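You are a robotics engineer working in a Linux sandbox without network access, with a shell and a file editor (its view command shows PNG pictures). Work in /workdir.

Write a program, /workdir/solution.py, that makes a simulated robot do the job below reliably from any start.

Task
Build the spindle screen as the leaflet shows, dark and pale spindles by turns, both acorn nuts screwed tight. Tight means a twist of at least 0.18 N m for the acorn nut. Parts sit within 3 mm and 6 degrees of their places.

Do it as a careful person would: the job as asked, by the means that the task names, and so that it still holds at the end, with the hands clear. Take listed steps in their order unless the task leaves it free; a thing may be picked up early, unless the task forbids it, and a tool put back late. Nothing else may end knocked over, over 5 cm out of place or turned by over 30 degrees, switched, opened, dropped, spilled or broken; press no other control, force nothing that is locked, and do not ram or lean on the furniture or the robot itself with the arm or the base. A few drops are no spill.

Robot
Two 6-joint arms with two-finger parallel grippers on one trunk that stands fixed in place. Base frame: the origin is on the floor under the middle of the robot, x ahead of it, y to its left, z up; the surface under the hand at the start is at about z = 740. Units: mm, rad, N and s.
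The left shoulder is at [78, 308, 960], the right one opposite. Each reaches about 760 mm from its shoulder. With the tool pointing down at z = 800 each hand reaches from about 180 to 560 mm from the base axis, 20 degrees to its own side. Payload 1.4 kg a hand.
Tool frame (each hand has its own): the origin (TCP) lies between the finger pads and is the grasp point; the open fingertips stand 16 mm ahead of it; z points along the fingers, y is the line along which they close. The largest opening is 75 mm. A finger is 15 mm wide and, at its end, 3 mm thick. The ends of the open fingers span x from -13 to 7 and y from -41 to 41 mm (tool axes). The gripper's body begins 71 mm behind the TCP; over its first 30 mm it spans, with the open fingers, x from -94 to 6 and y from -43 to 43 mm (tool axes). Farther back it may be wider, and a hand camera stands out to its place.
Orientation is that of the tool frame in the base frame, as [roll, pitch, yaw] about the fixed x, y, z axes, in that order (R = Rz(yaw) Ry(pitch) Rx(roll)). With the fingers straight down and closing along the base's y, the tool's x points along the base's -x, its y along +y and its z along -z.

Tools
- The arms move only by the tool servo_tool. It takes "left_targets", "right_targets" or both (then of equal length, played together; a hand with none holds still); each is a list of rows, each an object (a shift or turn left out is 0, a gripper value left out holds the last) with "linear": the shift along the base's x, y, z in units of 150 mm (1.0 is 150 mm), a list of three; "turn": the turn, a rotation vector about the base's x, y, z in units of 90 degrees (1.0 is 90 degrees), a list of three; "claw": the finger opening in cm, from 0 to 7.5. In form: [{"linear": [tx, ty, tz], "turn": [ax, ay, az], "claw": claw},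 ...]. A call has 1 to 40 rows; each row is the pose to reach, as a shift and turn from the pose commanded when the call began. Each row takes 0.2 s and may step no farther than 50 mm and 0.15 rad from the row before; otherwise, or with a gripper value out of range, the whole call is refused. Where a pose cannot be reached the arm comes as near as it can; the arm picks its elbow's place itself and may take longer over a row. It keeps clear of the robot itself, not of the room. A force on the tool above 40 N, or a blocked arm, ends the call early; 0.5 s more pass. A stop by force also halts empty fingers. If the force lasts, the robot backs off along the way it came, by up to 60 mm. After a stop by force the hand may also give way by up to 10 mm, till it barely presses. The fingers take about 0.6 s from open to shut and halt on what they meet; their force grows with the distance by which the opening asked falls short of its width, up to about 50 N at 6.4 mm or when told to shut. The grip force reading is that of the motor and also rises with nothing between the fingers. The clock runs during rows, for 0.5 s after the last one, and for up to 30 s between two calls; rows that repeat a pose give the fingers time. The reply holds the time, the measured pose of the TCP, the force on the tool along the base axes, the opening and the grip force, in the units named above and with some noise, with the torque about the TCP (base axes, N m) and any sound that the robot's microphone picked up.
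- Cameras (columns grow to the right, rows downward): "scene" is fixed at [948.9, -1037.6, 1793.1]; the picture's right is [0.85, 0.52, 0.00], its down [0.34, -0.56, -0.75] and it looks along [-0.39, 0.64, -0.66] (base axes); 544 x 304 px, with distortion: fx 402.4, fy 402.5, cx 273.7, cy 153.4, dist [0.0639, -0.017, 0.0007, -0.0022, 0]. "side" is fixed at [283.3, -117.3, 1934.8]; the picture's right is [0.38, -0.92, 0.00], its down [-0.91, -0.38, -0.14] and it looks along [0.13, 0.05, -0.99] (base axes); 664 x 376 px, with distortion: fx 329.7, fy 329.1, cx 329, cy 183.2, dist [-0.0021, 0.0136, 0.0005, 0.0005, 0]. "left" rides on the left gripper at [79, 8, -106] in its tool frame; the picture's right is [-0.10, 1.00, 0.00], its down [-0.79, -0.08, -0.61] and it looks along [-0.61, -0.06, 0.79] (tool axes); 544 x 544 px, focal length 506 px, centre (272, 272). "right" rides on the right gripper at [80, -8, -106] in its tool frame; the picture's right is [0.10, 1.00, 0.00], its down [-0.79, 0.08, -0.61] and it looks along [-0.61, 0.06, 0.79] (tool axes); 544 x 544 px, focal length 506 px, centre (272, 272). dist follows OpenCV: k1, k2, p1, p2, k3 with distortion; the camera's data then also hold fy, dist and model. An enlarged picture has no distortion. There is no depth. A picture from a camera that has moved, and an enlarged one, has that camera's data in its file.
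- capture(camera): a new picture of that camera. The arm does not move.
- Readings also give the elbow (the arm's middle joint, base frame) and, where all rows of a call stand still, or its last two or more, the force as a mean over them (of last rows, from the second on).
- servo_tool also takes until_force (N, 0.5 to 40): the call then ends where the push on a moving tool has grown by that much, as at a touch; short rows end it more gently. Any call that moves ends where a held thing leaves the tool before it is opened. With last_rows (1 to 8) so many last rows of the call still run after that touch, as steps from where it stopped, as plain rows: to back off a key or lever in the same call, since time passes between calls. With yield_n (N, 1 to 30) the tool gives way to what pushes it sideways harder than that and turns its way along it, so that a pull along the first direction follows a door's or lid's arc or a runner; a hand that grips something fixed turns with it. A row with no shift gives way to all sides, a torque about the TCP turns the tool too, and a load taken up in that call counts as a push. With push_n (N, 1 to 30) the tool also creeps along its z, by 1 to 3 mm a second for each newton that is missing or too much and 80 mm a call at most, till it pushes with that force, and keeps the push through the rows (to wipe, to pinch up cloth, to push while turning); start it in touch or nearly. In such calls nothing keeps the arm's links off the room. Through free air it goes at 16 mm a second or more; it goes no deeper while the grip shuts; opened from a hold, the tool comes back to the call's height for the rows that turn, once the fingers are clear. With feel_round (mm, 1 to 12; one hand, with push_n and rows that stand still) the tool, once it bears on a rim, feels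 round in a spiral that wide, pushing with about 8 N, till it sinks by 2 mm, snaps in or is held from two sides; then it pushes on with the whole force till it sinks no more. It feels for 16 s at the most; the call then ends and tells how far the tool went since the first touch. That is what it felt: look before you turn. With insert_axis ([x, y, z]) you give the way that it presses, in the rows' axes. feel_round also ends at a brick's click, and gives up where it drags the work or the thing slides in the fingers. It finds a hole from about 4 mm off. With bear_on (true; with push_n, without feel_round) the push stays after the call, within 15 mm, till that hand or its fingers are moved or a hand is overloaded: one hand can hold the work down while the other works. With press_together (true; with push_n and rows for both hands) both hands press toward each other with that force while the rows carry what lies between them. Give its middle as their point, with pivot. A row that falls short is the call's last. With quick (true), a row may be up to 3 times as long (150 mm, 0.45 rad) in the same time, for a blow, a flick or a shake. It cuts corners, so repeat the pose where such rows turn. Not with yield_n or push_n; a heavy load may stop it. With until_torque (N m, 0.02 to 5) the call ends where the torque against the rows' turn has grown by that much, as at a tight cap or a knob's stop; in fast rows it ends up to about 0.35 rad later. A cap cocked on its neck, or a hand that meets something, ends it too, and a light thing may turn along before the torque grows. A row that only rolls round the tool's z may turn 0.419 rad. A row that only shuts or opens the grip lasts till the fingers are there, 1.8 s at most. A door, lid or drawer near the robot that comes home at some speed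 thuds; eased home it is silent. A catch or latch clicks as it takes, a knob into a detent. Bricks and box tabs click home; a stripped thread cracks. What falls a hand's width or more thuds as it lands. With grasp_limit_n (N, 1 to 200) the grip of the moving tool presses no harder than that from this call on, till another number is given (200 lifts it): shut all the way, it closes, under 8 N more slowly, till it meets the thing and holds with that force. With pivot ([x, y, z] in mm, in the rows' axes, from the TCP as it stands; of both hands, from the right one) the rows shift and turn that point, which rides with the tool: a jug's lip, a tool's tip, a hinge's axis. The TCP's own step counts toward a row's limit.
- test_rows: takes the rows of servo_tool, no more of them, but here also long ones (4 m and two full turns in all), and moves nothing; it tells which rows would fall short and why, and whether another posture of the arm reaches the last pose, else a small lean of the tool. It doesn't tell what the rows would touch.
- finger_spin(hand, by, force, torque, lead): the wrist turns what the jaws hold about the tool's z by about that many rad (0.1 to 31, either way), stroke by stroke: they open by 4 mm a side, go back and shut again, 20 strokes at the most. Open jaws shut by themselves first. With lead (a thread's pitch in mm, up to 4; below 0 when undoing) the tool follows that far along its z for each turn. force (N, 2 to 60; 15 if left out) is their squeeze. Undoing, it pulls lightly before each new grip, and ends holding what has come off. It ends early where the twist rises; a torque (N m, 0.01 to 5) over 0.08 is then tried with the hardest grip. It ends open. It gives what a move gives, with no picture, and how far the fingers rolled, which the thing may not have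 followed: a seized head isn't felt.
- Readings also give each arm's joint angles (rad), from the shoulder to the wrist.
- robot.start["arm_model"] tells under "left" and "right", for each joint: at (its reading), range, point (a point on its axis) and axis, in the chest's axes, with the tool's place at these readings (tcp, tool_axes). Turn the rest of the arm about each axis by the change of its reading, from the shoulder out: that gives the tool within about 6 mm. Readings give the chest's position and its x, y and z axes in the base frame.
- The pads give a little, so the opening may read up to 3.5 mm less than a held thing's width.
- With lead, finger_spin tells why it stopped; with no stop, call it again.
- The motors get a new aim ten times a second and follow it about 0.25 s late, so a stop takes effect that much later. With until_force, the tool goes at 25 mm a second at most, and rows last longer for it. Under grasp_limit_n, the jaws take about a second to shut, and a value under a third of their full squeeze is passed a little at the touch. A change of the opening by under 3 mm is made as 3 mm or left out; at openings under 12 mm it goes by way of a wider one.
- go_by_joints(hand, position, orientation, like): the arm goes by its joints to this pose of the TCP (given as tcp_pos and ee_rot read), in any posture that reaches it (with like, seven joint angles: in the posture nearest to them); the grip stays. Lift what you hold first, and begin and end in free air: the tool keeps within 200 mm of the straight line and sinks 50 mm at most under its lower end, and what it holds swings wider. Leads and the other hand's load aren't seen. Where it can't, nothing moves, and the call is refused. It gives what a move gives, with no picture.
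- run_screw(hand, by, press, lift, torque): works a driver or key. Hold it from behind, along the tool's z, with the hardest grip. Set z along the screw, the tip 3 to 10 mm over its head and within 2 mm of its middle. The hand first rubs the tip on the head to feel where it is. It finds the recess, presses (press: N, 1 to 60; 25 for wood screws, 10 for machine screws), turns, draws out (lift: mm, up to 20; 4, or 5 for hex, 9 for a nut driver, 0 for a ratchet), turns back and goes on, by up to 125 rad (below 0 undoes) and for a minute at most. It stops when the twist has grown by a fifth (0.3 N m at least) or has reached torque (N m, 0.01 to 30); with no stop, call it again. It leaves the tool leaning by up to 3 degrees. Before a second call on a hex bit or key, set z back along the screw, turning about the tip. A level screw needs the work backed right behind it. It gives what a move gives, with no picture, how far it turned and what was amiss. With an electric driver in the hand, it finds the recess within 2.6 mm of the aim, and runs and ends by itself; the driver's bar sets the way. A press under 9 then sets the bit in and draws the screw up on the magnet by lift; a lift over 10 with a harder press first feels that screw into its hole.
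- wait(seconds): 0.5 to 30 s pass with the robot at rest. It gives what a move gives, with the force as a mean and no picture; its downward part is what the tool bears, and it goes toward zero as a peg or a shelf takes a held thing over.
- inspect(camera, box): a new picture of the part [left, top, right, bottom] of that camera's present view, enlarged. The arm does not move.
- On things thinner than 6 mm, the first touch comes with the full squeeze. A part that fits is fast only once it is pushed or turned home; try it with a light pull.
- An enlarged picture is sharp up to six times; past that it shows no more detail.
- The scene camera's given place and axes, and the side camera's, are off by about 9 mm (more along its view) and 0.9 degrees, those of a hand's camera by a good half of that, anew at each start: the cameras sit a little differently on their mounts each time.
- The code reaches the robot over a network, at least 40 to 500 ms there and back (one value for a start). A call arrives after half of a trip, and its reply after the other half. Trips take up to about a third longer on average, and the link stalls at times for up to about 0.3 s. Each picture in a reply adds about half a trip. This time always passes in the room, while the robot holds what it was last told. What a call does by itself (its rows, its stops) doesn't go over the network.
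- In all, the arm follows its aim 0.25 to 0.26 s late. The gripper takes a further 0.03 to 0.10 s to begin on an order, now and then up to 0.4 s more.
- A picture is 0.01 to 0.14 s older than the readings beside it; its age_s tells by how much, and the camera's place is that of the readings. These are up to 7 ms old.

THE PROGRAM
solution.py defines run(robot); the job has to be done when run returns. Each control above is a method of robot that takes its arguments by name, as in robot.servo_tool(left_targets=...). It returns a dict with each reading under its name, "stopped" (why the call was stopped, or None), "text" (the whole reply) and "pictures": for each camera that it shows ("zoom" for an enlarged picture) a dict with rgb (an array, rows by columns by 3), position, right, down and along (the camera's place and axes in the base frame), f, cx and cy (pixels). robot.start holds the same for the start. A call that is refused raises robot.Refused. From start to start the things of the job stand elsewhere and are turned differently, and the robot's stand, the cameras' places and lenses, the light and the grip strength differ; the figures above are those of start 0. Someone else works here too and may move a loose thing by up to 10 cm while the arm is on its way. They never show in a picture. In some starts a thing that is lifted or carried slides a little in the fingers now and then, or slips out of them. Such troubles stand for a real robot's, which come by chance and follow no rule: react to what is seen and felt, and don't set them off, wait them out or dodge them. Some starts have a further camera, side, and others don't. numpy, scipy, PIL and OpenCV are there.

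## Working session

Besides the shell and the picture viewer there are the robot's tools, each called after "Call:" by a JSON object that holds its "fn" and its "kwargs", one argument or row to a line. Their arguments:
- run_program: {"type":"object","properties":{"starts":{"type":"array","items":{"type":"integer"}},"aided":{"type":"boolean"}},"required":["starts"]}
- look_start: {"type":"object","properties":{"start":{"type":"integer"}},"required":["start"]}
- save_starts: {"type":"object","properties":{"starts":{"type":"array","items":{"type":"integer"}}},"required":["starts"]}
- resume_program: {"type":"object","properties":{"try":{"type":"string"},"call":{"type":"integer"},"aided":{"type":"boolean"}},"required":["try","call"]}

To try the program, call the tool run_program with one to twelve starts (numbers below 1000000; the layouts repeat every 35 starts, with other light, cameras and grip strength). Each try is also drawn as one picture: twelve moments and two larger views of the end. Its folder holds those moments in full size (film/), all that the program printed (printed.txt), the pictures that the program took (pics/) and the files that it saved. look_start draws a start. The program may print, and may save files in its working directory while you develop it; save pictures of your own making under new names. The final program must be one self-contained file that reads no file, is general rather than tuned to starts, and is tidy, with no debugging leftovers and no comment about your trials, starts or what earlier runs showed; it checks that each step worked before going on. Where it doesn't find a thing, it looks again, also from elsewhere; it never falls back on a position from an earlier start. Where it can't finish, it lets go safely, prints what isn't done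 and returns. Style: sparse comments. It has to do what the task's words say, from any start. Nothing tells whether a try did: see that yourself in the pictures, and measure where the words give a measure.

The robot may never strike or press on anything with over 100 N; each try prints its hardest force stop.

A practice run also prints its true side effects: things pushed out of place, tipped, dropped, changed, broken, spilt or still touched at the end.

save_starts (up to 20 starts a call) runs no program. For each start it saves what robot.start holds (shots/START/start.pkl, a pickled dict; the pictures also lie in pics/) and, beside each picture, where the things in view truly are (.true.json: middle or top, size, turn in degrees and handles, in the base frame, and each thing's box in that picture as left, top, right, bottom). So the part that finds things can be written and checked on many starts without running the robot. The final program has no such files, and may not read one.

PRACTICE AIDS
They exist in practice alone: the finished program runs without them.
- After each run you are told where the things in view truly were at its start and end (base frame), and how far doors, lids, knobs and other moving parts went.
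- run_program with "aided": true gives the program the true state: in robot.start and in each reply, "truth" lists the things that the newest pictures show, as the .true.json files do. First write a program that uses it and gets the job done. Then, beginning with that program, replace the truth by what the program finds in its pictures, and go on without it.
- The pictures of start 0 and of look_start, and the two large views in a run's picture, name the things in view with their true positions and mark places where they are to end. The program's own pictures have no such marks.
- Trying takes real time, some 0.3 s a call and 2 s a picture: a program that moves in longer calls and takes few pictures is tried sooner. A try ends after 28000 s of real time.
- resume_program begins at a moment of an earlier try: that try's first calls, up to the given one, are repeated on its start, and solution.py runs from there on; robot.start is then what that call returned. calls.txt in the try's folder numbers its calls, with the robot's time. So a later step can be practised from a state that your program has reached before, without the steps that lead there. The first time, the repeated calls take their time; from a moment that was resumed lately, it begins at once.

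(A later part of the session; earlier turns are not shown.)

```bash
cd /workdir; grep -B3 -A3 'left the tool' runs/026_start1133/log.txt | cut -c1-170 | head -70; grep -B3 -A3 'left the tool' runs/023_start1087/log.txt | cut -c1-170; for s in 1131 1126 1124 1132 1133 1134 1138 1140 1142; do echo "#### $s"; grep -nE 'TROUBLE|MISS|FOUND|SOUND|GAVE|CRASH|MOVE|STOW|DRAW|SHAKE|CHECK |TIGHT|NO WAY|STOPPED' runs/026_start$s/log.txt | cut -c1-170; done
```

```text
[821 1533s]    proof 0.25 0.16 [ 2.1 -1.5  1.4]
[822 1534s]    proof 0.28 0.19 [ 0.   0.9 -0.9]
[823 1536s]    proof 0.08 -0.01 [ 7.  -1.7  5.7]
[824 1538s] !! servo_tool stopped in row 3 (left hand): the held thing left the tool; the commanded pose is now the measured one ["left joints allow a turn about the tool
[824 1538s]    proof -0.02 -0.11 [ 1.  -0.3 -1.1]
[825 1540s]    proof 0.01 -0.08 [1.2 0.1 0. ]
[826 1541s]    proof 0.06 -0.03 [-0.1  0.4 -0.8]
--
[836 1556s]    proof 0.25 0.16 [-2.6  0.9 -0.1]
[837 1558s]    proof 0.20 0.11 [-5.7  2.9  0.7]
[838 1560s]    proof 0.08 -0.01 [-4.7  3.1  0.8]
[839 1562s] !! servo_tool stopped in row 3 (left hand): the held thing left the tool; the commanded pose is now the measured one ["left joints allow a turn about the tool
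[839 1562s]    proof -0.04 -0.13 [0.3 0.1 0.6]
[840 1563s]    proof 0.04 -0.05 [ 0.9 -0.4  0.4]
[841 1564s]    proof 0.05 -0.04 [-1.2  0.6 -0.3]
--
[852 1581s]    proof 0.23 0.14 [-5.6  2.   0.4]
[853 1582s]    proof 0.24 0.15 [-5.2  3.5  0.1]
[854 1584s]    proof 0.08 -0.01 [-4.7  4.2 -1. ]
[855 1586s] !! servo_tool stopped in row 3 (left hand): the held thing left the tool; the commanded pose is now the measured one ["left joints allow a turn about the tool
[855 1586s]    proof 0.00 -0.09 [ 1.3 -0.1  0. ]
[856 1587s]    proof 0.00 -0.09 [ 4.3 -1.9  1.3]
[857 1588s]    proof 0.03 -0.06 [-0.3  0.8 -1.5]
--
[870 1608s]    proof 0.22 0.13 [-4.   2.2  0.2]
[871 1609s]    proof 0.19 0.10 [-5.   4.5  0.2]
[872 1610s]    proof 0.05 -0.04 [-4.5  3.4  0.3]
[873 1612s] !! servo_tool stopped in row 3 (left hand): the held thing left the tool; the commanded pose is now the measured one ["left joints allow a turn about the tool
[873 1612s]    proof 0.04 -0.05 [ 1.9 -0.1 -0.2]
[874 1613s]    proof 0.02 -0.07 [ 2.1 -0.2  0.8]
[875 1615s]    proof 0.01 -0.08 [ 1.9 -0.5  0.3]
--
[885 1630s]    proof 0.25 0.16 [-5.1  3.4 -0.1]
[886 1632s]    proof 0.16 0.07 [ 0.8  0.7 -0.5]
[887 1633s]    proof 0.08 -0.01 [-4.4  4.1 -0.1]
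[888 1635s] !! servo_tool stopped in row 3 (left hand): the held thing left the tool; the commanded pose is now the measured one ["left joints allow a turn about the tool
[888 1635s]    proof 0.03 -0.06 [ 2.3  0.8 -0.7]
[889 1636s]    proof 0.02 -0.07 [ 2.8 -0.6  1.9]
[890 1637s]    proof 0.02 -0.07 [-3.1  1.8 -1.6]
--
[901 1654s]    proof 0.25 0.16 [-3.1  2.3  0.4]
[902 1656s]    proof 0.08 -0.01 [-4.9  2.6  0. ]
[903 1657s]    proof 0.18 0.09 [1.6 0.7 0.6]
[904 1659s] !! servo_tool stopped in row 3 (left hand): the held thing left the tool; the commanded pose is now the measured one ["left joints allow a turn about the tool
[904 1659s]    proof 0.05 -0.04 [ 1.4  1.5 -0.7]
[905 1660s]    proof 0.06 -0.03 [ 0.  -0.5 -0.1]
[906 1661s]    proof 0.05 -0.04 [ 3.1 -1.6  1. ]
--
[927 1691s]    proof 0.32 0.23 [ 7.1 -3.   4.7]
[928 1693s]    proof -0.02 -0.11 [-2.3  2.  -0.4]
[929 1694s]    proof 0.02 -0.07 [ 7.2 -1.9  4.2]
[933 1704s] !! servo_tool stopped in row 11 (left hand): the held thing left the tool; the commanded pose is now the measured one ["left joints allow a turn about the too
[933 1704s]    stroke False 0.59 0.00 0.02 [0.4 0.6 0.9] 65.27
[934 1705s] TROUBLE Trouble('the nut is not between the fingers') 
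[942 1731s]   pic 165 right study 0.2s jump 0.7 0.1 n 17 bad []
--
[989 1814s]    proof 0.29 0.20 [ 3.1 -1.1  2.3]
[990 1816s]    proof 0.02 -0.07 [-2.9  3.4 -0.4]
[991 1817s]    proof 0.11 0.02 [-5.3  3.3 -0.4]
[992 1819s] !! servo_tool stopped in row 3 (left hand): the held thing left the tool; the commanded pose is now the measured one ["left joints allow a turn about the tool
[992 1819s]    proof 0.02 -0.07 [1.8 1.7 0.1]
[993 1820s]    proof 0.06 -0.03 [-0.9  0.2 -0.6]
[994 1822s]    proof 0.05 -0.04 [-0.4 -0.4 -0.3]
--
[997 1825s]    proof 0.08 -0.01 [ 2.7 -1.1  0. ]
[998 1826s]    proof 0.03 -0.06 [ 1.9 -1.2 -1.3]
[999 1828s]    proof -0.01 -0.10 [ 4.7 -1.2  0.7]
[1003 1837s] !! servo_tool stopped in row 10 (left hand): the held thing left the tool; the commanded pose is now the measured one ["left joints allow a turn about the to
[1003 1837s]    stroke False 0.09 0.00 0.03 [-0.3  0.5  0.3] 53.35
[1004 1839s] TROUBLE Trouble('the nut is not between the fingers') 
[846 1546s]    proof 0.08 -0.01 [ 6.9 -1.4  3.1]
[847 1548s]    proof 0.13 0.04 [-0.1  0.4  0.4]
[848 1549s]    proof 0.23 0.14 [ 7.3 -0.9  2.9]
[849 1551s] !! servo_tool stopped in row 3 (left hand): the held thing left the tool; the commanded pose is now the measured one ["left joints allow a turn about the tool
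[849 1551s]    proof 0.00 -0.09 [ 1.8  0.3 -0.3]
[850 1552s]    proof 0.04 -0.05 [ 4.  -1.1  1. ]
[851 1554s]    proof 0.04 -0.05 [ 6.1 -2.   1.9]
--
[864 1572s]    proof 0.10 0.01 [2.1 1.  0.6]
[865 1574s]    proof 0.16 0.07 [2.4 0.  0.4]
[866 1575s]    proof 0.24 0.15 [7.  0.2 4.4]
[867 1577s] !! servo_tool stopped in row 3 (left hand): the held thing left the tool; the commanded pose is now the measured one ["left joints allow a turn about the tool
[867 1577s]    proof 0.02 -0.07 [-1.8  0.2 -1.4]
[868 1578s]    proof 0.06 -0.03 [ 4.6 -0.2  2.1]
[869 1580s]    proof 0.06 -0.03 [ 6.2 -2.   2.5]
#### 1131
16:[27 80s] MOVE [509.9 -23.3] 87.62 [430. -15.] 90.00 2
26:[39 101s] STOW nut [320. 100.] 0.00 39.00
270:[327 592s]    SHAKE 0.78 63.15 [ 2.9 -2.3  0.3]
485:[553 940s] DRAW left 18 -2.64
520:[609 1046s]    SHAKE 4.26 18.36 [4.  0.4 0.6]
652:[836 1547s] TIGHT 168.00 540.27
667:[859 1596s] TIGHT -168.00 244.04
783:[982 1763s] TIGHT 168.00 28.20
790:[992 1778s] CHECK [np.float64(194.74), np.float64(193.58)] [-0.4 -0.7 -0.1] [-0.6  0.1  0.1] [-0.1 -0.4  0.1] [-0.9 -0.   0. ]
#### 1126
225:[255 466s]    SHAKE 1.81 96.23 [ 6.3 -3.6  0. ]
451:[509 860s] TROUBLE Trouble('the inlaid rail has moved in the fingers') 
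452:[509 860s] STOW inlaid rail [304. -40.] 90.00 36.00
613:[767 1419s] TIGHT 168.00 381.90
630:[790 1468s] TIGHT -168.00 394.59
641:[802 1484s] TIGHT 168.00 16.55
648:[812 1499s] CHECK [np.float64(194.09), np.float64(193.92)] [ 0.2 -0.5 -0.3] [-0.6 -0.  -0. ] [ 0.4 -0.1  0. ] [-0.7 -0.   0.2]
#### 1124
16:[28 86s] MOVE [446.6  92.5] 88.87 [360. 120.] 100.00 2
26:[40 107s] STOW inlaid rail [248.  80.] 102.00 34.18
41:[69 160s] STOW pierced rail [ 488. -340.] 84.00 36.59
501:[585 1028s]    SHAKE 1.62 19.61 [ 3.6 -2.  10.2]
502:[586 1032s]    SHAKE 1.56 19.39 [ 3.  -1.9 10. ]
503:[587 1036s]    SHAKE 2.49 19.57 [ 2.7 -2.9  9.8]
504:[588 1041s]    SHAKE 1.86 19.26 [ 2.8 -2.2 12.1]
509:[597 1059s] TROUBLE Trouble('the inlaid rail is not down on the spindles') 
668:[867 1652s] TIGHT 168.00 378.75
685:[895 1722s] TIGHT -168.00 548.75
696:[908 1742s] TIGHT 168.00 5.74
703:[918 1758s] CHECK [np.float64(194.08), np.float64(193.92)] [-0.6 -0.3 -0.2] [-1.1 -0.   0. ] [-0.5 -0.1  0.1] [-0.8 -0.   0. ]
#### 1132
91:[109 244s] MISSED
247:[276 559s]    SHAKE 1.44 100.46 [5.  1.6 1.5]
618:[770 1633s] TIGHT 168.00 508.65
630:[789 1680s] TIGHT -168.00 216.36
640:[800 1701s] TIGHT 168.00 23.05
647:[810 1719s] CHECK [np.float64(193.62), np.float64(194.37)] [-0.5 -0.4 -0.3] [-0.7  0.   0.1] [-0.5  0.1  0.1] [-0.7  0.1  0.1]
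#### 1133
16:[27 84s] MOVE [531.5 -53.4] 84.78 [430. -45.] 90.00 2
26:[42 113s] STOW pierced rail [336.  60.] 90.00 24.00
617:[782 1459s] TIGHT 168.00 454.85
631:[804 1511s] TIGHT -168.00 391.94
755:[934 1705s] TROUBLE Trouble('the nut is not between the fingers') 
766:[960 1767s] TIGHT 168.00 2.38
777:[976 1796s] TIGHT -168.00 33.40
802:[1004 1839s] TROUBLE Trouble('the nut is not between the fingers') 
813:[1031 1906s] TIGHT 168.00 2.16
824:[1045 1933s] TIGHT -168.00 32.42
846:[1070 1966s] TIGHT 168.00 2.59
853:[1080 1981s] CHECK [np.float64(193.84), np.float64(193.55)] [-0.5 -0.3 -0.3] [-0.6 -0.   0. ] [-0.  -0.1  0. ] [-0.7 -0.1  0.2]
#### 1134
16:[27 94s] MOVE [503.4 -49.1] 83.32 [410. -45.] 95.00 2
26:[39 120s] STOW pierced rail [264. 320.] 90.00 39.00
624:[789 1660s] TIGHT 168.00 543.12
639:[811 1720s] TIGHT -168.00 412.79
661:[836 1760s] TIGHT 168.00 8.67
668:[846 1778s] CHECK [np.float64(193.69), np.float64(194.07)] [ 0.  -0.5 -0.1] [-0.9 -0.1 -0. ] [ 0.1 -0.4  0. ] [-0.7 -0.  -0. ]
#### 1138
16:[26 85s] MOVE [587.6 -20.8] 96.08 [440. -30.] 100.00 2
26:[39 106s] STOW nut [424. 240.] 0.00 38.38
41:[66 153s] STOW pierced rail [ 280. -340.] 90.00 32.00
275:[330 611s]    SHAKE 2.52 83.91 [5.2 1.3 0.5]
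277:[332 616s]    SHAKE 2.20 75.82 [ 4.9 -0.1  8.8]
278:[333 621s]    SHAKE 2.65 75.54 [ 3.2 -0.7  6.5]
280:[335 626s]    SHAKE 1.94 63.54 [ 1.3 -0.6  2.3]
635:[792 1528s] TIGHT 168.00 639.86
648:[811 1570s] TIGHT -168.00 185.17
659:[825 1591s] TIGHT 168.00 11.03
666:[835 1607s] CHECK [np.float64(194.23), np.float64(193.8)] [-0.4 -0.3 -0.2] [-0.9  0.   0.1] [-0.3 -0.2 -0.1] [-0.7 -0.1 -0. ]
#### 1140
16:[27 83s] MOVE [554.9 -51. ] 86.24 [390. -75.] 90.00 2
26:[41 108s] STOW inlaid rail [264.  60.] 96.00 29.00
41:[63 135s] STOW pierced rail [ 280. -420.] 90.00 36.00
399:[463 773s] NO WAY right [429.1 246.7 819. ]
400:[463 773s] TROUBLE Trouble('there is no clear way for the right arm') 
643:[817 1484s] TIGHT 168.00 511.13
658:[838 1538s] TIGHT -168.00 450.99
668:[850 1555s] TIGHT 168.00 18.72
675:[860 1571s] CHECK [np.float64(193.85), np.float64(193.63)] [-0.4 -0.5 -0.3] [-0.7 -0.   0. ] [-0.1 -0.4 -0. ] [-0.6 -0.  -0. ]
#### 1142
16:[28 93s] MOVE [ 587.1 -124.3] 74.89 [430. -45.] 90.00 2
26:[40 117s] STOW inlaid rail [320. -60.] 90.00 36.00
41:[63 151s] STOW pierced rail [272. -20.] 90.00 18.00
84:[127 293s] MISSED
654:[812 1723s] TIGHT 168.00 511.73
666:[829 1767s] TIGHT -168.00 231.32
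676:[842 1791s] TIGHT 168.00 27.28
683:[852 1809s] CHECK [np.float64(193.78), np.float64(194.56)] [-0.3 -0.3 -0.2] [-0.5  0.1 -0. ] [-0.3  0.1 -0. ] [-0.7 -0.1 -0.1]
```

```bash
cd /workdir; sed -n 598,670p runs/026_start1133/log.txt | cut -c1-120; echo ...; sed -n 735,853p runs/026_start1133/log.txt | cut -c1-120
```

```text
[752 1391s]    stroke True 4.08 25.10 0.05 [-5.5  0.9  0. ] 163.28
[754 1400s]    stroke True 4.53 25.60 0.07 [ 3.8 -1.9  1.3] 123.77
[759 1408s]   pic 153 left study 0.7s jump 0.5 0.1 n 17 bad []
[761 1411s]   pic 154 left study 0.1s jump 0.5 0.1 n 8 bad []
[761 1411s] nut [True, True] [168.31, -0.04, 195.12] [-0.3 -0.1 -0.2] [-0.7  0.  -0.1]
[761 1411s] CHECKPOINT 22 761
[761 1411s] ===== 22 tightening the nuts
[761 1411s] SCREW 10.00 34
[764 1416s]   pic 155 left study 0.2s jump 0.2 0.1 n 13 bad []
[764 1416s] seen True 0.31 [-0.1 -0.1 -0. ] [0. 0. 0.]
[766 1418s]   pic 156 left study 0.2s jump 0.6 0.1 n 13 bad []
[766 1418s] seen True 0.29 [-0.   0.  -0.1] [0. 0. 0.]
[768 1420s] settled 1.10 [ 0.7 -0.3  0.8] [ 0.  -0.5  0.3]
[773 1432s]    stroke True 0.00 25.90 0.07 [ 3.7 -2.4  2.4] 163.45
[776 1443s]    stroke True 0.45 25.10 0.06 [ 3.2 -1.6  3.8] 163.15
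[778 1453s] !! servo_tool stopped in row 21 (left hand): the torque grew by the amount asked; the commanded pose is now 
[778 1453s]    stroke False 0.91 25.60 -0.07 [ 3.3 -0.6  0.7] 128.25
[780 1455s]   pic 157 left study 0.5s jump 0.8 0.2 n 11 bad []
[780 1455s]    look [168.37, -0.03, 193.66]
[782 1459s] TIGHT 168.00 454.85
[782 1459s] SCREW 10.00 34
[786 1467s]   pic 158 right study 0.5s jump 0.6 0.2 n 12 bad []
[786 1467s] seen True 0.37 [-0.8 -0.2 -0. ] [0. 0. 0.]
[788 1469s]   pic 159 right study 0.2s jump 0.8 0.1 n 11 bad []
[788 1469s] seen True 0.33 [-0.7 -0.3 -0.1] [0. 0. 0.]
[790 1472s] settled 1.20 [-0.7  0.1 -1. ] [-0.  -0.3 -0. ]
[794 1483s]    stroke True 0.00 25.40 0.14 [ 1.3 -0.1  0.3] 162.18
[797 1495s]    stroke True 0.45 25.70 0.31 [-0.4 -0.7  0.7] 161.37
[799 1504s] !! servo_tool stopped in row 13 (right hand): the torque grew by the amount asked; the commanded pose is now
[799 1504s]    stroke False 0.90 25.20 -0.12 [-0.4  1.7 -0.2] 68.40
[800 1506s]    proof 0.45 0.35 [-2.  -2.1  0.8]
[802 1507s]   pic 160 right study 0.6s jump 0.6 0.2 n 12 bad []
[802 1507s]    look [-168.26, 0.07, 193.54]
[804 1511s] TIGHT -168.00 391.94
[804 1511s] SCREW 10.00 34
[806 1512s]   pic 161 left study 0.5s jump 0.3 0.1 n 14 bad []
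[806 1512s] seen True 0.33 [-0.6  0.2  0.1] [0. 0. 0.]
[808 1515s]   pic 162 left study 0.2s jump 0.5 0.1 n 12 bad []
[808 1515s] seen True 0.30 [-0.4  0.3  0. ] [0. 0. 0.]
[814 1522s] settled 0.39 [-0.1 -0.1  0.4] [ 0.2 -0.1  0.3]
[818 1529s] !! servo_tool stopped in row 8 (left hand): the torque grew by the amount asked; the commanded pose is now t
[818 1529s]    stroke False 0.00 25.10 -0.10 [2.4 0.3 3.2] 30.04
[819 1530s]    proof 0.36 0.27 [-0.5  1.6 -0.4]
[820 1532s]    proof 0.18 0.09 [-1.1  0.2 -0.8]
[821 1533s]    proof 0.25 0.16 [ 2.1 -1.5  1.4]
[822 1534s]    proof 0.28 0.19 [ 0.   0.9 -0.9]
[823 1536s]    proof 0.08 -0.01 [ 7.  -1.7  5.7]
[824 1538s] !! servo_tool stopped in row 3 (left hand): the held thing left the tool; the commanded pose is now the meas
[824 1538s]    proof -0.02 -0.11 [ 1.  -0.3 -1.1]
[825 1540s]    proof 0.01 -0.08 [1.2 0.1 0. ]
[826 1541s]    proof 0.06 -0.03 [-0.1  0.4 -0.8]
[827 1542s]    proof 0.06 -0.03 [ 6.2 -2.   2. ]
[828 1544s]    proof 0.05 -0.04 [ 6.1 -2.1  2. ]
[829 1545s]    proof 0.00 -0.09 [ 6.1 -2.2  0.9]
[830 1546s]    proof 0.05 -0.04 [ 6.3 -2.3  1.9]
[831 1547s]    proof 0.03 -0.06 [-5.   2.3 -1.9]
[834 1554s] !! servo_tool stopped in row 8 (left hand): the torque grew by the amount asked; the commanded pose is now t
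[834 1554s]    stroke False 0.08 24.90 -0.13 [3.  0.5 3.3] 31.19
[835 1555s]    proof 0.15 0.06 [-4.5  3.7  0.4]
[836 1556s]    proof 0.25 0.16 [-2.6  0.9 -0.1]
[837 1558s]    proof 0.20 0.11 [-5.7  2.9  0.7]
[838 1560s]    proof 0.08 -0.01 [-4.7  3.1  0.8]
[839 1562s] !! servo_tool stopped in row 3 (left hand): the held thing left the tool; the commanded pose is now the meas
[839 1562s]    proof -0.04 -0.13 [0.3 0.1 0.6]
[840 1563s]    proof 0.04 -0.05 [ 0.9 -0.4  0.4]
[841 1564s]    proof 0.05 -0.04 [-1.2  0.6 -0.3]
[842 1565s]    proof 0.04 -0.05 [ 1.5 -1.   0.3]
[843 1566s]    proof 0.05 -0.04 [-3.8  1.3 -2.1]
[844 1568s]    proof 0.04 -0.05 [-4.   2.4 -1.8]
[845 1569s]    proof 0.04 -0.05 [-4.   1.5 -3. ]
[846 1570s]    proof 0.02 -0.07 [0.8 0.5 0.7]
[847 1572s]    proof 0.05 -0.04 [ 5.5 -2.   0.9]
[849 1577s] !! servo_tool stopped in row 8 (left hand): the torque grew by the amount asked; the commanded pose is now t
...
[911 1668s]    proof 0.07 -0.02 [ 4.4 -2.   0.9]
[913 1670s]   pic 164 left study 0.6s jump 0.8 0.2 n 11 bad []
[913 1670s]    look [168.37, -0.04, 193.87]
[916 1677s] !! servo_tool stopped in row 7 (left hand): the torque grew by the amount asked; the commanded pose is now t
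[916 1677s]    stroke False 0.51 25.30 -0.26 [ 2.8 -1.   2.6] 29.68
[917 1678s]    proof 0.38 0.29 [-2.6  2.1 -0.3]
[918 1680s]    proof 0.35 0.26 [-6.9  3.3 -0.2]
[919 1681s]    proof 0.34 0.25 [-7.2  2.2 -0.4]
[920 1682s]    proof 0.31 0.22 [-0.9 -0.1  0. ]
[921 1684s]    proof 0.28 0.19 [-6.1  3.   0.7]
[922 1685s]    proof 0.28 0.19 [-6.3  3.3  0.7]
[923 1686s]    proof 0.28 0.19 [-6.3  2.5 -0.3]
[924 1687s]    proof 0.27 0.18 [-3.8  1.5 -0.6]
[925 1688s]    proof 0.13 0.04 [ 2.9 -1.5  0.6]
[926 1690s]    proof 0.23 0.14 [-1.2  1.4 -0.2]
[927 1691s]    proof 0.32 0.23 [ 7.1 -3.   4.7]
[928 1693s]    proof -0.02 -0.11 [-2.3  2.  -0.4]
[929 1694s]    proof 0.02 -0.07 [ 7.2 -1.9  4.2]
[933 1704s] !! servo_tool stopped in row 11 (left hand): the held thing left the tool; the commanded pose is now the mea
[933 1704s]    stroke False 0.59 0.00 0.02 [0.4 0.6 0.9] 65.27
[934 1705s] TROUBLE Trouble('the nut is not between the fingers') 
[942 1731s]   pic 165 right study 0.2s jump 0.7 0.1 n 17 bad []
[946 1739s]   pic 166 left study 0.3s jump 0.2 0.1 n 18 bad []
[946 1739s] SCREW 10.00 34
[951 1753s]   pic 167 left study 0.2s jump 0.9 0.2 n 13 bad []
[951 1753s] seen True 0.35 [ 0.1  0.2 -0.1] [0. 0. 0.]
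[953 1755s]   pic 168 left study 0.2s jump 0.3 0.1 n 12 bad []
[953 1755s] seen True 0.32 [ 0.2  0.2 -0.1] [0. 0. 0.]
[954 1757s] settled 0.61 [ 0.2 -0.6 -0.1] [-0.  -0.1 -0.1]
[958 1763s] !! servo_tool stopped in row 4 (left hand): the torque grew by the amount asked; the commanded pose is now t
[958 1763s]    stroke False 0.00 26.00 -0.19 [ 4.2 -2.1  3.3] 2.38
[960 1767s] TIGHT 168.00 2.38
[960 1767s] SCREW 10.00 34
[964 1776s]   pic 169 right study 0.5s jump 0.3 0.1 n 12 bad []
[964 1776s] seen True 0.37 [-0.1  0.1 -0. ] [0. 0. 0.]
[966 1779s]   pic 170 right study 0.2s jump 0.5 0.1 n 11 bad []
[966 1779s] seen True 0.33 [-0.1  0.  -0. ] [0. 0. 0.]
[969 1783s] settled 0.68 [-0.2  0.1  0.7] [ 0.3 -0.5 -0.1]
[972 1790s] !! servo_tool stopped in row 8 (right hand): the torque grew by the amount asked; the commanded pose is now 
[972 1790s]    stroke False 0.00 25.30 -0.06 [-0.7  0.8 -0.3] 33.40
[973 1791s]    proof 0.42 0.32 [ 1.9 -0.4  2.1]
[974 1792s]    proof 0.43 0.33 [-0.9 -1.1  0.3]
[976 1796s] TIGHT -168.00 33.40
[976 1796s] SCREW 10.00 34
[978 1798s]   pic 171 left study 0.7s jump 0.5 0.1 n 13 bad []
[978 1798s] seen True 0.37 [ 0.2  0.3 -0.1] [0. 0. 0.]
[980 1800s]   pic 172 left study 0.2s jump 0.3 0.1 n 12 bad []
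[980 1800s] seen True 0.33 [ 0.2  0.3 -0.1] [0. 0. 0.]
[982 1803s] settled 0.29 [-0.2 -0.2 -0. ] [0.3 0.1 0.1]
[986 1810s] !! servo_tool stopped in row 8 (left hand): the torque grew by the amount asked; the commanded pose is now t
[986 1810s]    stroke False 0.00 25.00 -0.12 [ 3.9 -0.4  3. ] 31.17
[987 1812s]    proof 0.12 0.03 [1.2 1.3 0.1]
[988 1813s]    proof 0.20 0.11 [-4.8  4.1  0. ]
[989 1814s]    proof 0.29 0.20 [ 3.1 -1.1  2.3]
[990 1816s]    proof 0.02 -0.07 [-2.9  3.4 -0.4]
[991 1817s]    proof 0.11 0.02 [-5.3  3.3 -0.4]
[992 1819s] !! servo_tool stopped in row 3 (left hand): the held thing left the tool; the commanded pose is now the meas
[992 1819s]    proof 0.02 -0.07 [1.8 1.7 0.1]
[993 1820s]    proof 0.06 -0.03 [-0.9  0.2 -0.6]
[994 1822s]    proof 0.05 -0.04 [-0.4 -0.4 -0.3]
[995 1823s]    proof 0.06 -0.03 [0.1 0.1 0. ]
[996 1824s]    proof 0.07 -0.02 [ 6.3 -2.8  2.6]
[997 1825s]    proof 0.08 -0.01 [ 2.7 -1.1  0. ]
[998 1826s]    proof 0.03 -0.06 [ 1.9 -1.2 -1.3]
[999 1828s]    proof -0.01 -0.10 [ 4.7 -1.2  0.7]
[1003 1837s] !! servo_tool stopped in row 10 (left hand): the held thing left the tool; the commanded pose is now the me
[1003 1837s]    stroke False 0.09 0.00 0.03 [-0.3  0.5  0.3] 53.35
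[1004 1839s] TROUBLE Trouble('the nut is not between the fingers') 
[1013 1870s]   pic 173 right study 0.2s jump 0.7 0.1 n 17 bad []
[1017 1878s]   pic 174 left study 0.2s jump 0.3 0.2 n 18 bad []
[1017 1878s] SCREW 10.00 34
[1022 1891s]   pic 175 left study 0.7s jump 0.4 0.1 n 13 bad []
[1022 1891s] seen True 0.35 [ 0.1  0.1 -0. ] [0. 0. 0.]
[1024 1894s]   pic 176 left study 0.2s jump 0.1 0.1 n 12 bad []
[1024 1894s] seen True 0.32 [ 0.1  0.1 -0.1] [0. 0. 0.]
[1025 1895s] settled 0.59 [-0.1 -0.6  0.1] [ 0.  -0.3  0.2]
[1029 1902s] !! servo_tool stopped in row 4 (left hand): the torque grew by the amount asked; the commanded pose is now 
[1029 1902s]    stroke False 0.00 25.90 -0.20 [-0.1 -1.4  0.4] 2.16
[1031 1906s] TIGHT 168.00 2.16
[1031 1906s] SCREW 20.00 34
[1035 1915s]   pic 177 right study 0.5s jump 0.3 0.1 n 11 bad []
[1035 1915s] seen True 0.38 [-0.2 -0.4  0.1] [0. 0. 0.]
[1037 1918s]   pic 178 right study 0.2s jump 0.4 0.1 n 10 bad []
[1037 1918s] seen True 0.34 [-0.2 -0.5  0.1] [0. 0. 0.]
[1038 1919s] settled 1.13 [-0.1  0.8 -0.8] [ 0.5  0.2 -0.3]
[1041 1926s] !! servo_tool stopped in row 9 (right hand): the torque grew by the amount asked; the commanded pose is now
[1041 1926s]    stroke False 0.00 25.20 -0.14 [-4.5  1.5 -2.9] 32.42
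[1042 1928s]    proof 0.36 0.26 [3.8 0.1 2.7]
[1043 1929s]    proof 0.49 0.39 [ 5.5 -0.8  3. ]
[1045 1933s] TIGHT -168.00 32.42
[1045 1933s] SCREW 10.00 34
[1047 1934s]   pic 179 left study 0.5s jump 0.2 0.1 n 12 bad []
[1047 1934s] seen True 0.38 [ 0.1  0.5 -0. ] [0. 0. 0.]
[1049 1937s]   pic 180 left study 0.2s jump 0.3 0.1 n 11 bad []
[1049 1937s] seen True 0.32 [0.1 0.4 0. ] [0. 0. 0.]
[1051 1939s] settled 0.77 [-0.5 -0.6  0.2] [-0.  -0.2 -0.2]
[1055 1946s] !! servo_tool stopped in row 4 (left hand): the torque grew by the amount asked; the commanded pose is now 
[1055 1946s]    stroke False 0.00 25.90 -0.10 [ 5.1 -2.1  3.9] 2.59
[1056 1947s]    proof 0.40 0.31 [-5.6  1.4  0. ]
[1057 1948s]    proof 0.38 0.29 [-6.2  2.3  0.1]
[1058 1949s]    proof 0.36 0.27 [-6.4  2.6 -0.3]
[1059 1951s]    proof 0.29 0.20 [-6.1  3.7 -0.5]
[1060 1952s]    proof 0.26 0.17 [-3.8  1.1 -0.1]
[1061 1953s]    proof 0.20 0.11 [-5.5  3.5  0.5]
[1062 1954s]    proof 0.18 0.09 [0.6 1.7 0.7]
[1063 1956s]    proof 0.08 -0.01 [ 3.8 -1.6  4. ]
[1064 1957s]    proof 0.11 0.02 [-6.7  3.8 -0.1]
[1065 1958s]    proof 0.14 0.05 [-3.8  2.1 -0.2]
[1066 1960s]    proof 0.21 0.12 [-3.3  0.7  0.3]
[1067 1961s]    proof 0.25 0.16 [ 5.4 -1.5  3.4]
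[1068 1962s]    proof 0.33 0.24 [-6.5  3.1  0.6]
[1070 1966s] TIGHT 168.00 2.59
[1070 1966s] CHECKPOINT 23 1070
[1070 1966s] ===== 23 checking the screen
[1073 1970s]   pic 181 left study 0.7s jump 0.3 0.2 n 19 bad []
[1075 1973s]   pic 182 left study 0.6s jump 0.5 0.2 n 15 bad []
[1078 1978s]   pic 183 right study 0.3s jump 0.3 0.2 n 19 bad []
[1080 1981s]   pic 184 right study 0.2s jump 0.5 0.1 n 12 bad []
[1080 1981s] CHECK [np.float64(193.84), np.float64(193.55)] [-0.5 -0.3 -0.3] [-0.6 -0.   0. ] [-0.  -0.1  0. ] [-0.7 -0.
```

```bash
cd /workdir; grep -c crack runs/026_*/log.txt | tr '\n' ' '; sed -n 432,470p runs/026_start1126/log.txt | cut -c1-150; echo; sed -n 478,545p runs/026_start1124/log.txt | cut -c1-150; echo; sed -n 388,410p runs/026_start1140/log.txt | cut -c1-150
```

```text
runs/026_start1124/log.txt:0 runs/026_start1126/log.txt:0 runs/026_start1131/log.txt:0 runs/026_start1132/log.txt:0 runs/026_start1133/log.txt:0 runs/026_start1134/log.txt:0 runs/026_start1137/log.txt:0 runs/026_start1138/log.txt:0 runs/026_start1140/log.txt:0 runs/026_start1141/log.txt:0 runs/026_start1142/log.txt:0 runs/026_start1143/log.txt:0 [477 802s] plan inlaid rail 5.41 ('right', [0.77, 0.0, -0.64, -63.0, -0.0, 21.0])
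[483 823s]   pic 108 right study 0.3s jump 0.5 0.2 n 3 bad []
[483 823s] seen True 0.70 [-0.1  0.  -0. ] [ 0. -0.  0.]
[485 825s]   pic 109 right study 0.1s jump 0.4 0.3 n 3 bad []
[485 825s] seen True 0.69 [-0.2  0.   0. ] [ 0. -0.  0.]
[491 831s] settled 0.99 [-0.4  0.8  0.4] [0.5 0.1 0.5]
[492 833s] opening 33.50 [0.4 0.7 0.6]
[493 833s]   pic 110 right study 0.6s jump 0.0 0.0 n 3 bad ['inlaid rail', 'dark rack', 'nut']
[496 837s] lifted [-0.8 -0.9 22. ] [ 0.2 -0.1 -0.1] [ 0.7  1.1 -4.9] 33.50
[499 844s]   pic 111 right study 0.6s jump 0.0 0.0 n 1 bad ['inlaid rail']
[502 851s]   pic 112 left study 0.5s jump 0.2 0.2 n 19 bad []
[504 856s]   pic 113 left study 0.5s jump 0.2 0.1 n 13 bad []
[504 856s] in hand [-0.9  0.8  1. ] [-0.3 -0.1 -0.6] doubt 0.44
[505 857s]    down 54.00 3.14 51.71 [-1.9 -0.3 -3.4]
[506 858s]    down 54.00 1.38 54.61 [5.  2.6 1.1]
[507 859s]    down 48.00 0.56 49.29 [3.3 1.  0.3]
[508 860s]    down 43.00 0.91 41.77 [ 1.   0.5 -1.4]
[509 860s]   pic 114 right study 0.6s jump 0.0 0.0 n 1 bad ['inlaid rail']
[509 860s] in hand [0. 0. 0.] [0. 0. 0.] doubt 1.20
[509 860s] TROUBLE Trouble('the inlaid rail has moved in the fingers') 
[509 860s] STOW inlaid rail [304. -40.] 90.00 36.00
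[512 871s]   pic 115 right study 1.2s jump 0.6 0.1 n 11 bad ['dark rack']
[513 874s]    down 18 1.92 20.61 [ 0.8 -1.6  1.4]
[514 875s]    down 9 1.97 10.60 [-2.8 -2.   2.3]
[516 877s] set down 3.97 6.67 [-0.4 -4.1 11.7]
[519 881s]   pic 116 right study 0.6s jump 1.4 0.4 n 10 bad []
[527 905s]   pic 117 right study 0.5s jump 0.9 0.2 n 11 bad []
[527 905s] plan inlaid rail 9.57 ('right', [0.64, 0.0, -0.77, 0.0, 0.0, 21.0])
[530 910s]   pic 118 right study 0.2s jump 1.0 0.2 n 7 bad []
[530 910s] seen True 0.63 [ 0.  0. -0.] [ 0. -0. -0.]
[532 912s]   pic 119 right study 0.5s jump 1.0 0.2 n 6 bad []
[532 912s] seen True 0.64 [-0.   0.1 -0. ] [ 0. -0.  0.]
[535 916s] settled 1.02 [-0.3 -0.9 -0.3] [-0.6 -0.4 -0.1]
[536 918s] opening 33.50 [-1.7 -1.3  4.2]
[537 918s]   pic 120 right study 0.4s jump 0.4 0.3 n 6 bad []
[540 922s] lifted [-0.2  0.2 23.5] [-0.   0.3 -0.2] [-0.9  1.3 -4.4] 33.50
[543 928s]   pic 121 right study 0.4s jump 0.0 0.0 n 1 bad []
[546 936s]   pic 122 left study 0.3s jump 0.9 0.2 n 19 bad []
[548 940s]   pic 123 left study 0.2s jump 0.2 0.1 n 13 bad []

[556 982s]   pic 124 left study 0.1s jump 0.5 0.1 n 2 bad []
[556 982s] seen True 0.57 [-0.1 -0.1 -0. ] [ 0.  0. -0.]
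[558 984s] settled 1.15 [0.1 0.4 1.1] [-0.1  0.1  0.1]
[559 986s] opening 33.60 [0.4 1.7 2.5]
[560 986s]   pic 125 left study 0.3s jump 0.1 0.0 n 2 bad []
[563 990s] lifted [ 1.2  0.6 24.6] [-0.4 -0.3  0.2] [ 0.1 -0.6 -4.7] 33.60
[566 997s]   pic 126 left study 0.2s jump 0.1 0.1 n 3 bad []
[570 1006s]   pic 127 right study 0.2s jump 0.5 0.1 n 8 bad []
[572 1011s]   pic 128 right study 0.3s jump 0.5 0.1 n 18 bad []
[572 1011s] in hand [ 0.7  0.1 -0.3] [-0.1  0.2  0.1] doubt 0.53
[573 1012s]    down 54.00 2.63 52.83 [ 1.4  0.5 -1.5]
[574 1013s]    down 48.00 1.50 47.88 [1.6 0.2 0.6]
[575 1014s]    down 43.00 1.61 42.79 [ 2.8 -2.9  0.7]
[576 1014s]   pic 129 left study 0.2s jump 0.2 0.1 n 4 bad []
[576 1014s] in hand [0.1 0.  0.1] [-0.1 -0.2 -0.1] doubt 0.65
[577 1016s]    down 38.50 0.73 40.56 [-3.3  2.  -2.2]
[578 1017s]    push 0.95 37.96 [1.5 0.3 0.7]
[579 1018s]    push 0.77 34.03 [-0.1  0.7  1.2]
[580 1019s]    push 0.96 31.83 [-1.2  0.4  1. ]
[581 1020s]    push 0.70 28.62 [ 1.2 -1.3  0.7]
[582 1021s]    home 0.80 25.01 [-0.7  0.   0.3]
[583 1022s]    home 1.30 21.10 [0.  1.1 1.2]
[584 1024s]    home 1.24 19.50 [ 2.7 -2.1 11.7]
[585 1028s]    SHAKE 1.62 19.61 [ 3.6 -2.  10.2]
[586 1032s]    SHAKE 1.56 19.39 [ 3.  -1.9 10. ]
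[587 1036s]    SHAKE 2.49 19.57 [ 2.7 -2.9  9.8]
[588 1041s]    SHAKE 1.86 19.26 [ 2.8 -2.2 12.1]
[589 1042s]    left 19.26
[595 1056s]   pic 130 right study 0.7s jump 0.3 0.1 n 17 bad []
[597 1059s]   pic 131 right study 0.3s jump 0.3 0.3 n 18 bad []
[597 1059s] lies 19.26 [True, True] [ 0.3 -0.6 20.9] [-0.6  0.1 -0.1]
[597 1059s] TROUBLE Trouble('the inlaid rail is not down on the spindles') 
[603 1076s]   pic 132 left study 0.3s jump 0.2 0.1 n 17 bad []
[605 1080s]   pic 133 left study 0.2s jump 0.2 0.1 n 14 bad []
[605 1080s] plan inlaid rail 9.10 ('left', [-0.34, 0.0, -0.94, 21.0, 0.0, 21.0])
[608 1084s]   pic 134 left study 0.2s jump 0.3 0.1 n 4 bad []
[608 1084s] seen True 0.54 [ 0.1 -0.  -0. ] [-0.1  0.   0.1]
[610 1087s]   pic 135 left study 0.2s jump 0.6 0.2 n 4 bad []
[610 1087s] seen True 0.54 [ 0.  -0.1 -0. ] [-0.1 -0.   0.1]
[615 1093s] settled 0.74 [-0.1  0.2  0.7] [ 0.4  0.3 -0.1]
[616 1094s] opening 33.60 [-1.4 -0.1 -0.3]
[617 1094s]   pic 136 left study 0.4s jump 0.3 0.1 n 3 bad []
[620 1099s] lifted [ 0.   0.6 23.1] [0.1 0.  0.1] [-1.2 -0.7 -3.6] 33.60
[622 1100s]   pic 137 left study 0.1s jump 0.1 0.1 n 3 bad []
[625 1108s]   pic 138 right study 0.2s jump 0.3 0.2 n 8 bad []
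[627 1114s]   pic 139 right study 0.2s jump 0.3 0.2 n 6 bad []
[627 1114s] in hand [-0.7 -0.1  0.2] [ 0.3  0.2 -0. ] doubt 0.49
[628 1116s]    down 48.00 2.82 47.91 [ 1.5 -0.7  0.2]
[629 1117s]    down 43.00 1.54 43.41 [-0.7 -1.   0.4]
[630 1117s]   pic 140 left study 0.2s jump 0.1 0.1 n 3 bad []
[630 1117s] in hand [-0.1  0.   0.1] [-0.  -0.1 -0. ] doubt 0.60
[631 1118s]    down 38.50 1.64 38.95 [ 0.9 -1.   1.1]
[632 1120s]    push 1.22 34.47 [ 0.4 -0.8  1.3]
[633 1121s]    push 1.16 31.47 [ 2.2 -1.6  0.8]
[634 1122s]    push 2.51 30.00 [-0.3  0.2  1.2]
[635 1123s]    home 1.69 24.93 [0.7 0.6 0.3]
[636 1124s]    home 2.00 21.87 [-0.1  0.2  0.5]
[637 1125s]    home 1.77 17.02 [-0.5  0.   0.1]
[638 1126s]    home 1.40 13.34 [-0.6 -0.2  1.9]
[639 1127s]    home 1.52 9.83 [-1.   0.5  0.8]
[640 1128s]    home 1.33 5.62 [-0.2  0.9  1.5]
[641 1129s]    home 1.52 1.90 [-0.3 -0.1  1.9]
[642 1130s]    home 1.33 0.46 [-1.2  0.5  1.3]
[642 1130s]    left 0.46
[646 1136s]   pic 141 right study 1.4s jump 0.5 0.1 n 17 bad ['dark spindle', 'dark spindle', 'pale spindle', 'pale spindle', 'pale spindle']
[650 1147s]   pic 142 right study 1.1s jump 0.7 0.3 n 17 bad []
[650 1147s] lies 0.46 [np.True_, np.True_] [-0.4 -0.2 -0.1] [-1.  -0.1  0.1]
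[650 1147s] CHECKPOINT 20 650

[456 765s]    down 13.50 0.36 14.14 [1.1 0.1 1.8]
[457 766s]    push 0.72 9.30 [0.2 0.3 1.9]
[458 767s]    push 0.78 5.87 [ 0.2 -0.1  2.2]
[459 768s]    push 0.40 4.45 [ 0.2 -0.3  1.7]
[460 769s]    home 0.96 0.92 [0.5 0.3 2.3]
[460 769s]    left 0.92
[463 773s]   pic 103 right study 0.6s jump 0.5 0.2 n 11 bad []
[463 773s] stands True [-0.1  0.1 -0.1] 0.26
[463 773s] CHECKPOINT 15 463
[463 773s] ===== 15 spindle 2 of the upper row
[463 773s] plan dark spindle 10.97 ('right', [-0.54, 0.54, -0.64, 0.0, -0.0, 44.0])
[463 773s] NO WAY right [429.1 246.7 819. ]
[463 773s] TROUBLE Trouble('there is no clear way for the right arm') 
[465 786s] plan dark spindle 9.89 ('left', [0.32, 0.56, -0.77, 0.0, 0.0, 58.0])
[469 794s]   pic 104 left study 0.1s jump 0.6 0.1 n 3 bad []
[469 794s] seen True 0.36 [0.1 0.1 0. ] [0. 0. 0.]
[471 795s]   pic 105 left study 0.1s jump 0.7 0.1 n 3 bad []
[471 795s] seen True 0.31 [ 0.1 -0.1  0.1] [0. 0. 0.]
[474 799s] settled 1.13 [-0.9  0.1 -0.7] [0.  0.4 0.4]
[475 800s] opening 15.40 [-0.5 -0.6 -0.2]
[476 800s]   pic 106 left study 0.4s jump 0.6 0.0 n 3 bad []
[479 804s] lifted [-0.4  0.4 25.4] [-0.  -0.8 -0. ] [ 0.4  0.7 -4.1] 15.20
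[482 813s]   pic 107 left study 0.5s jump 0.4 0.1 n 6 bad []
```

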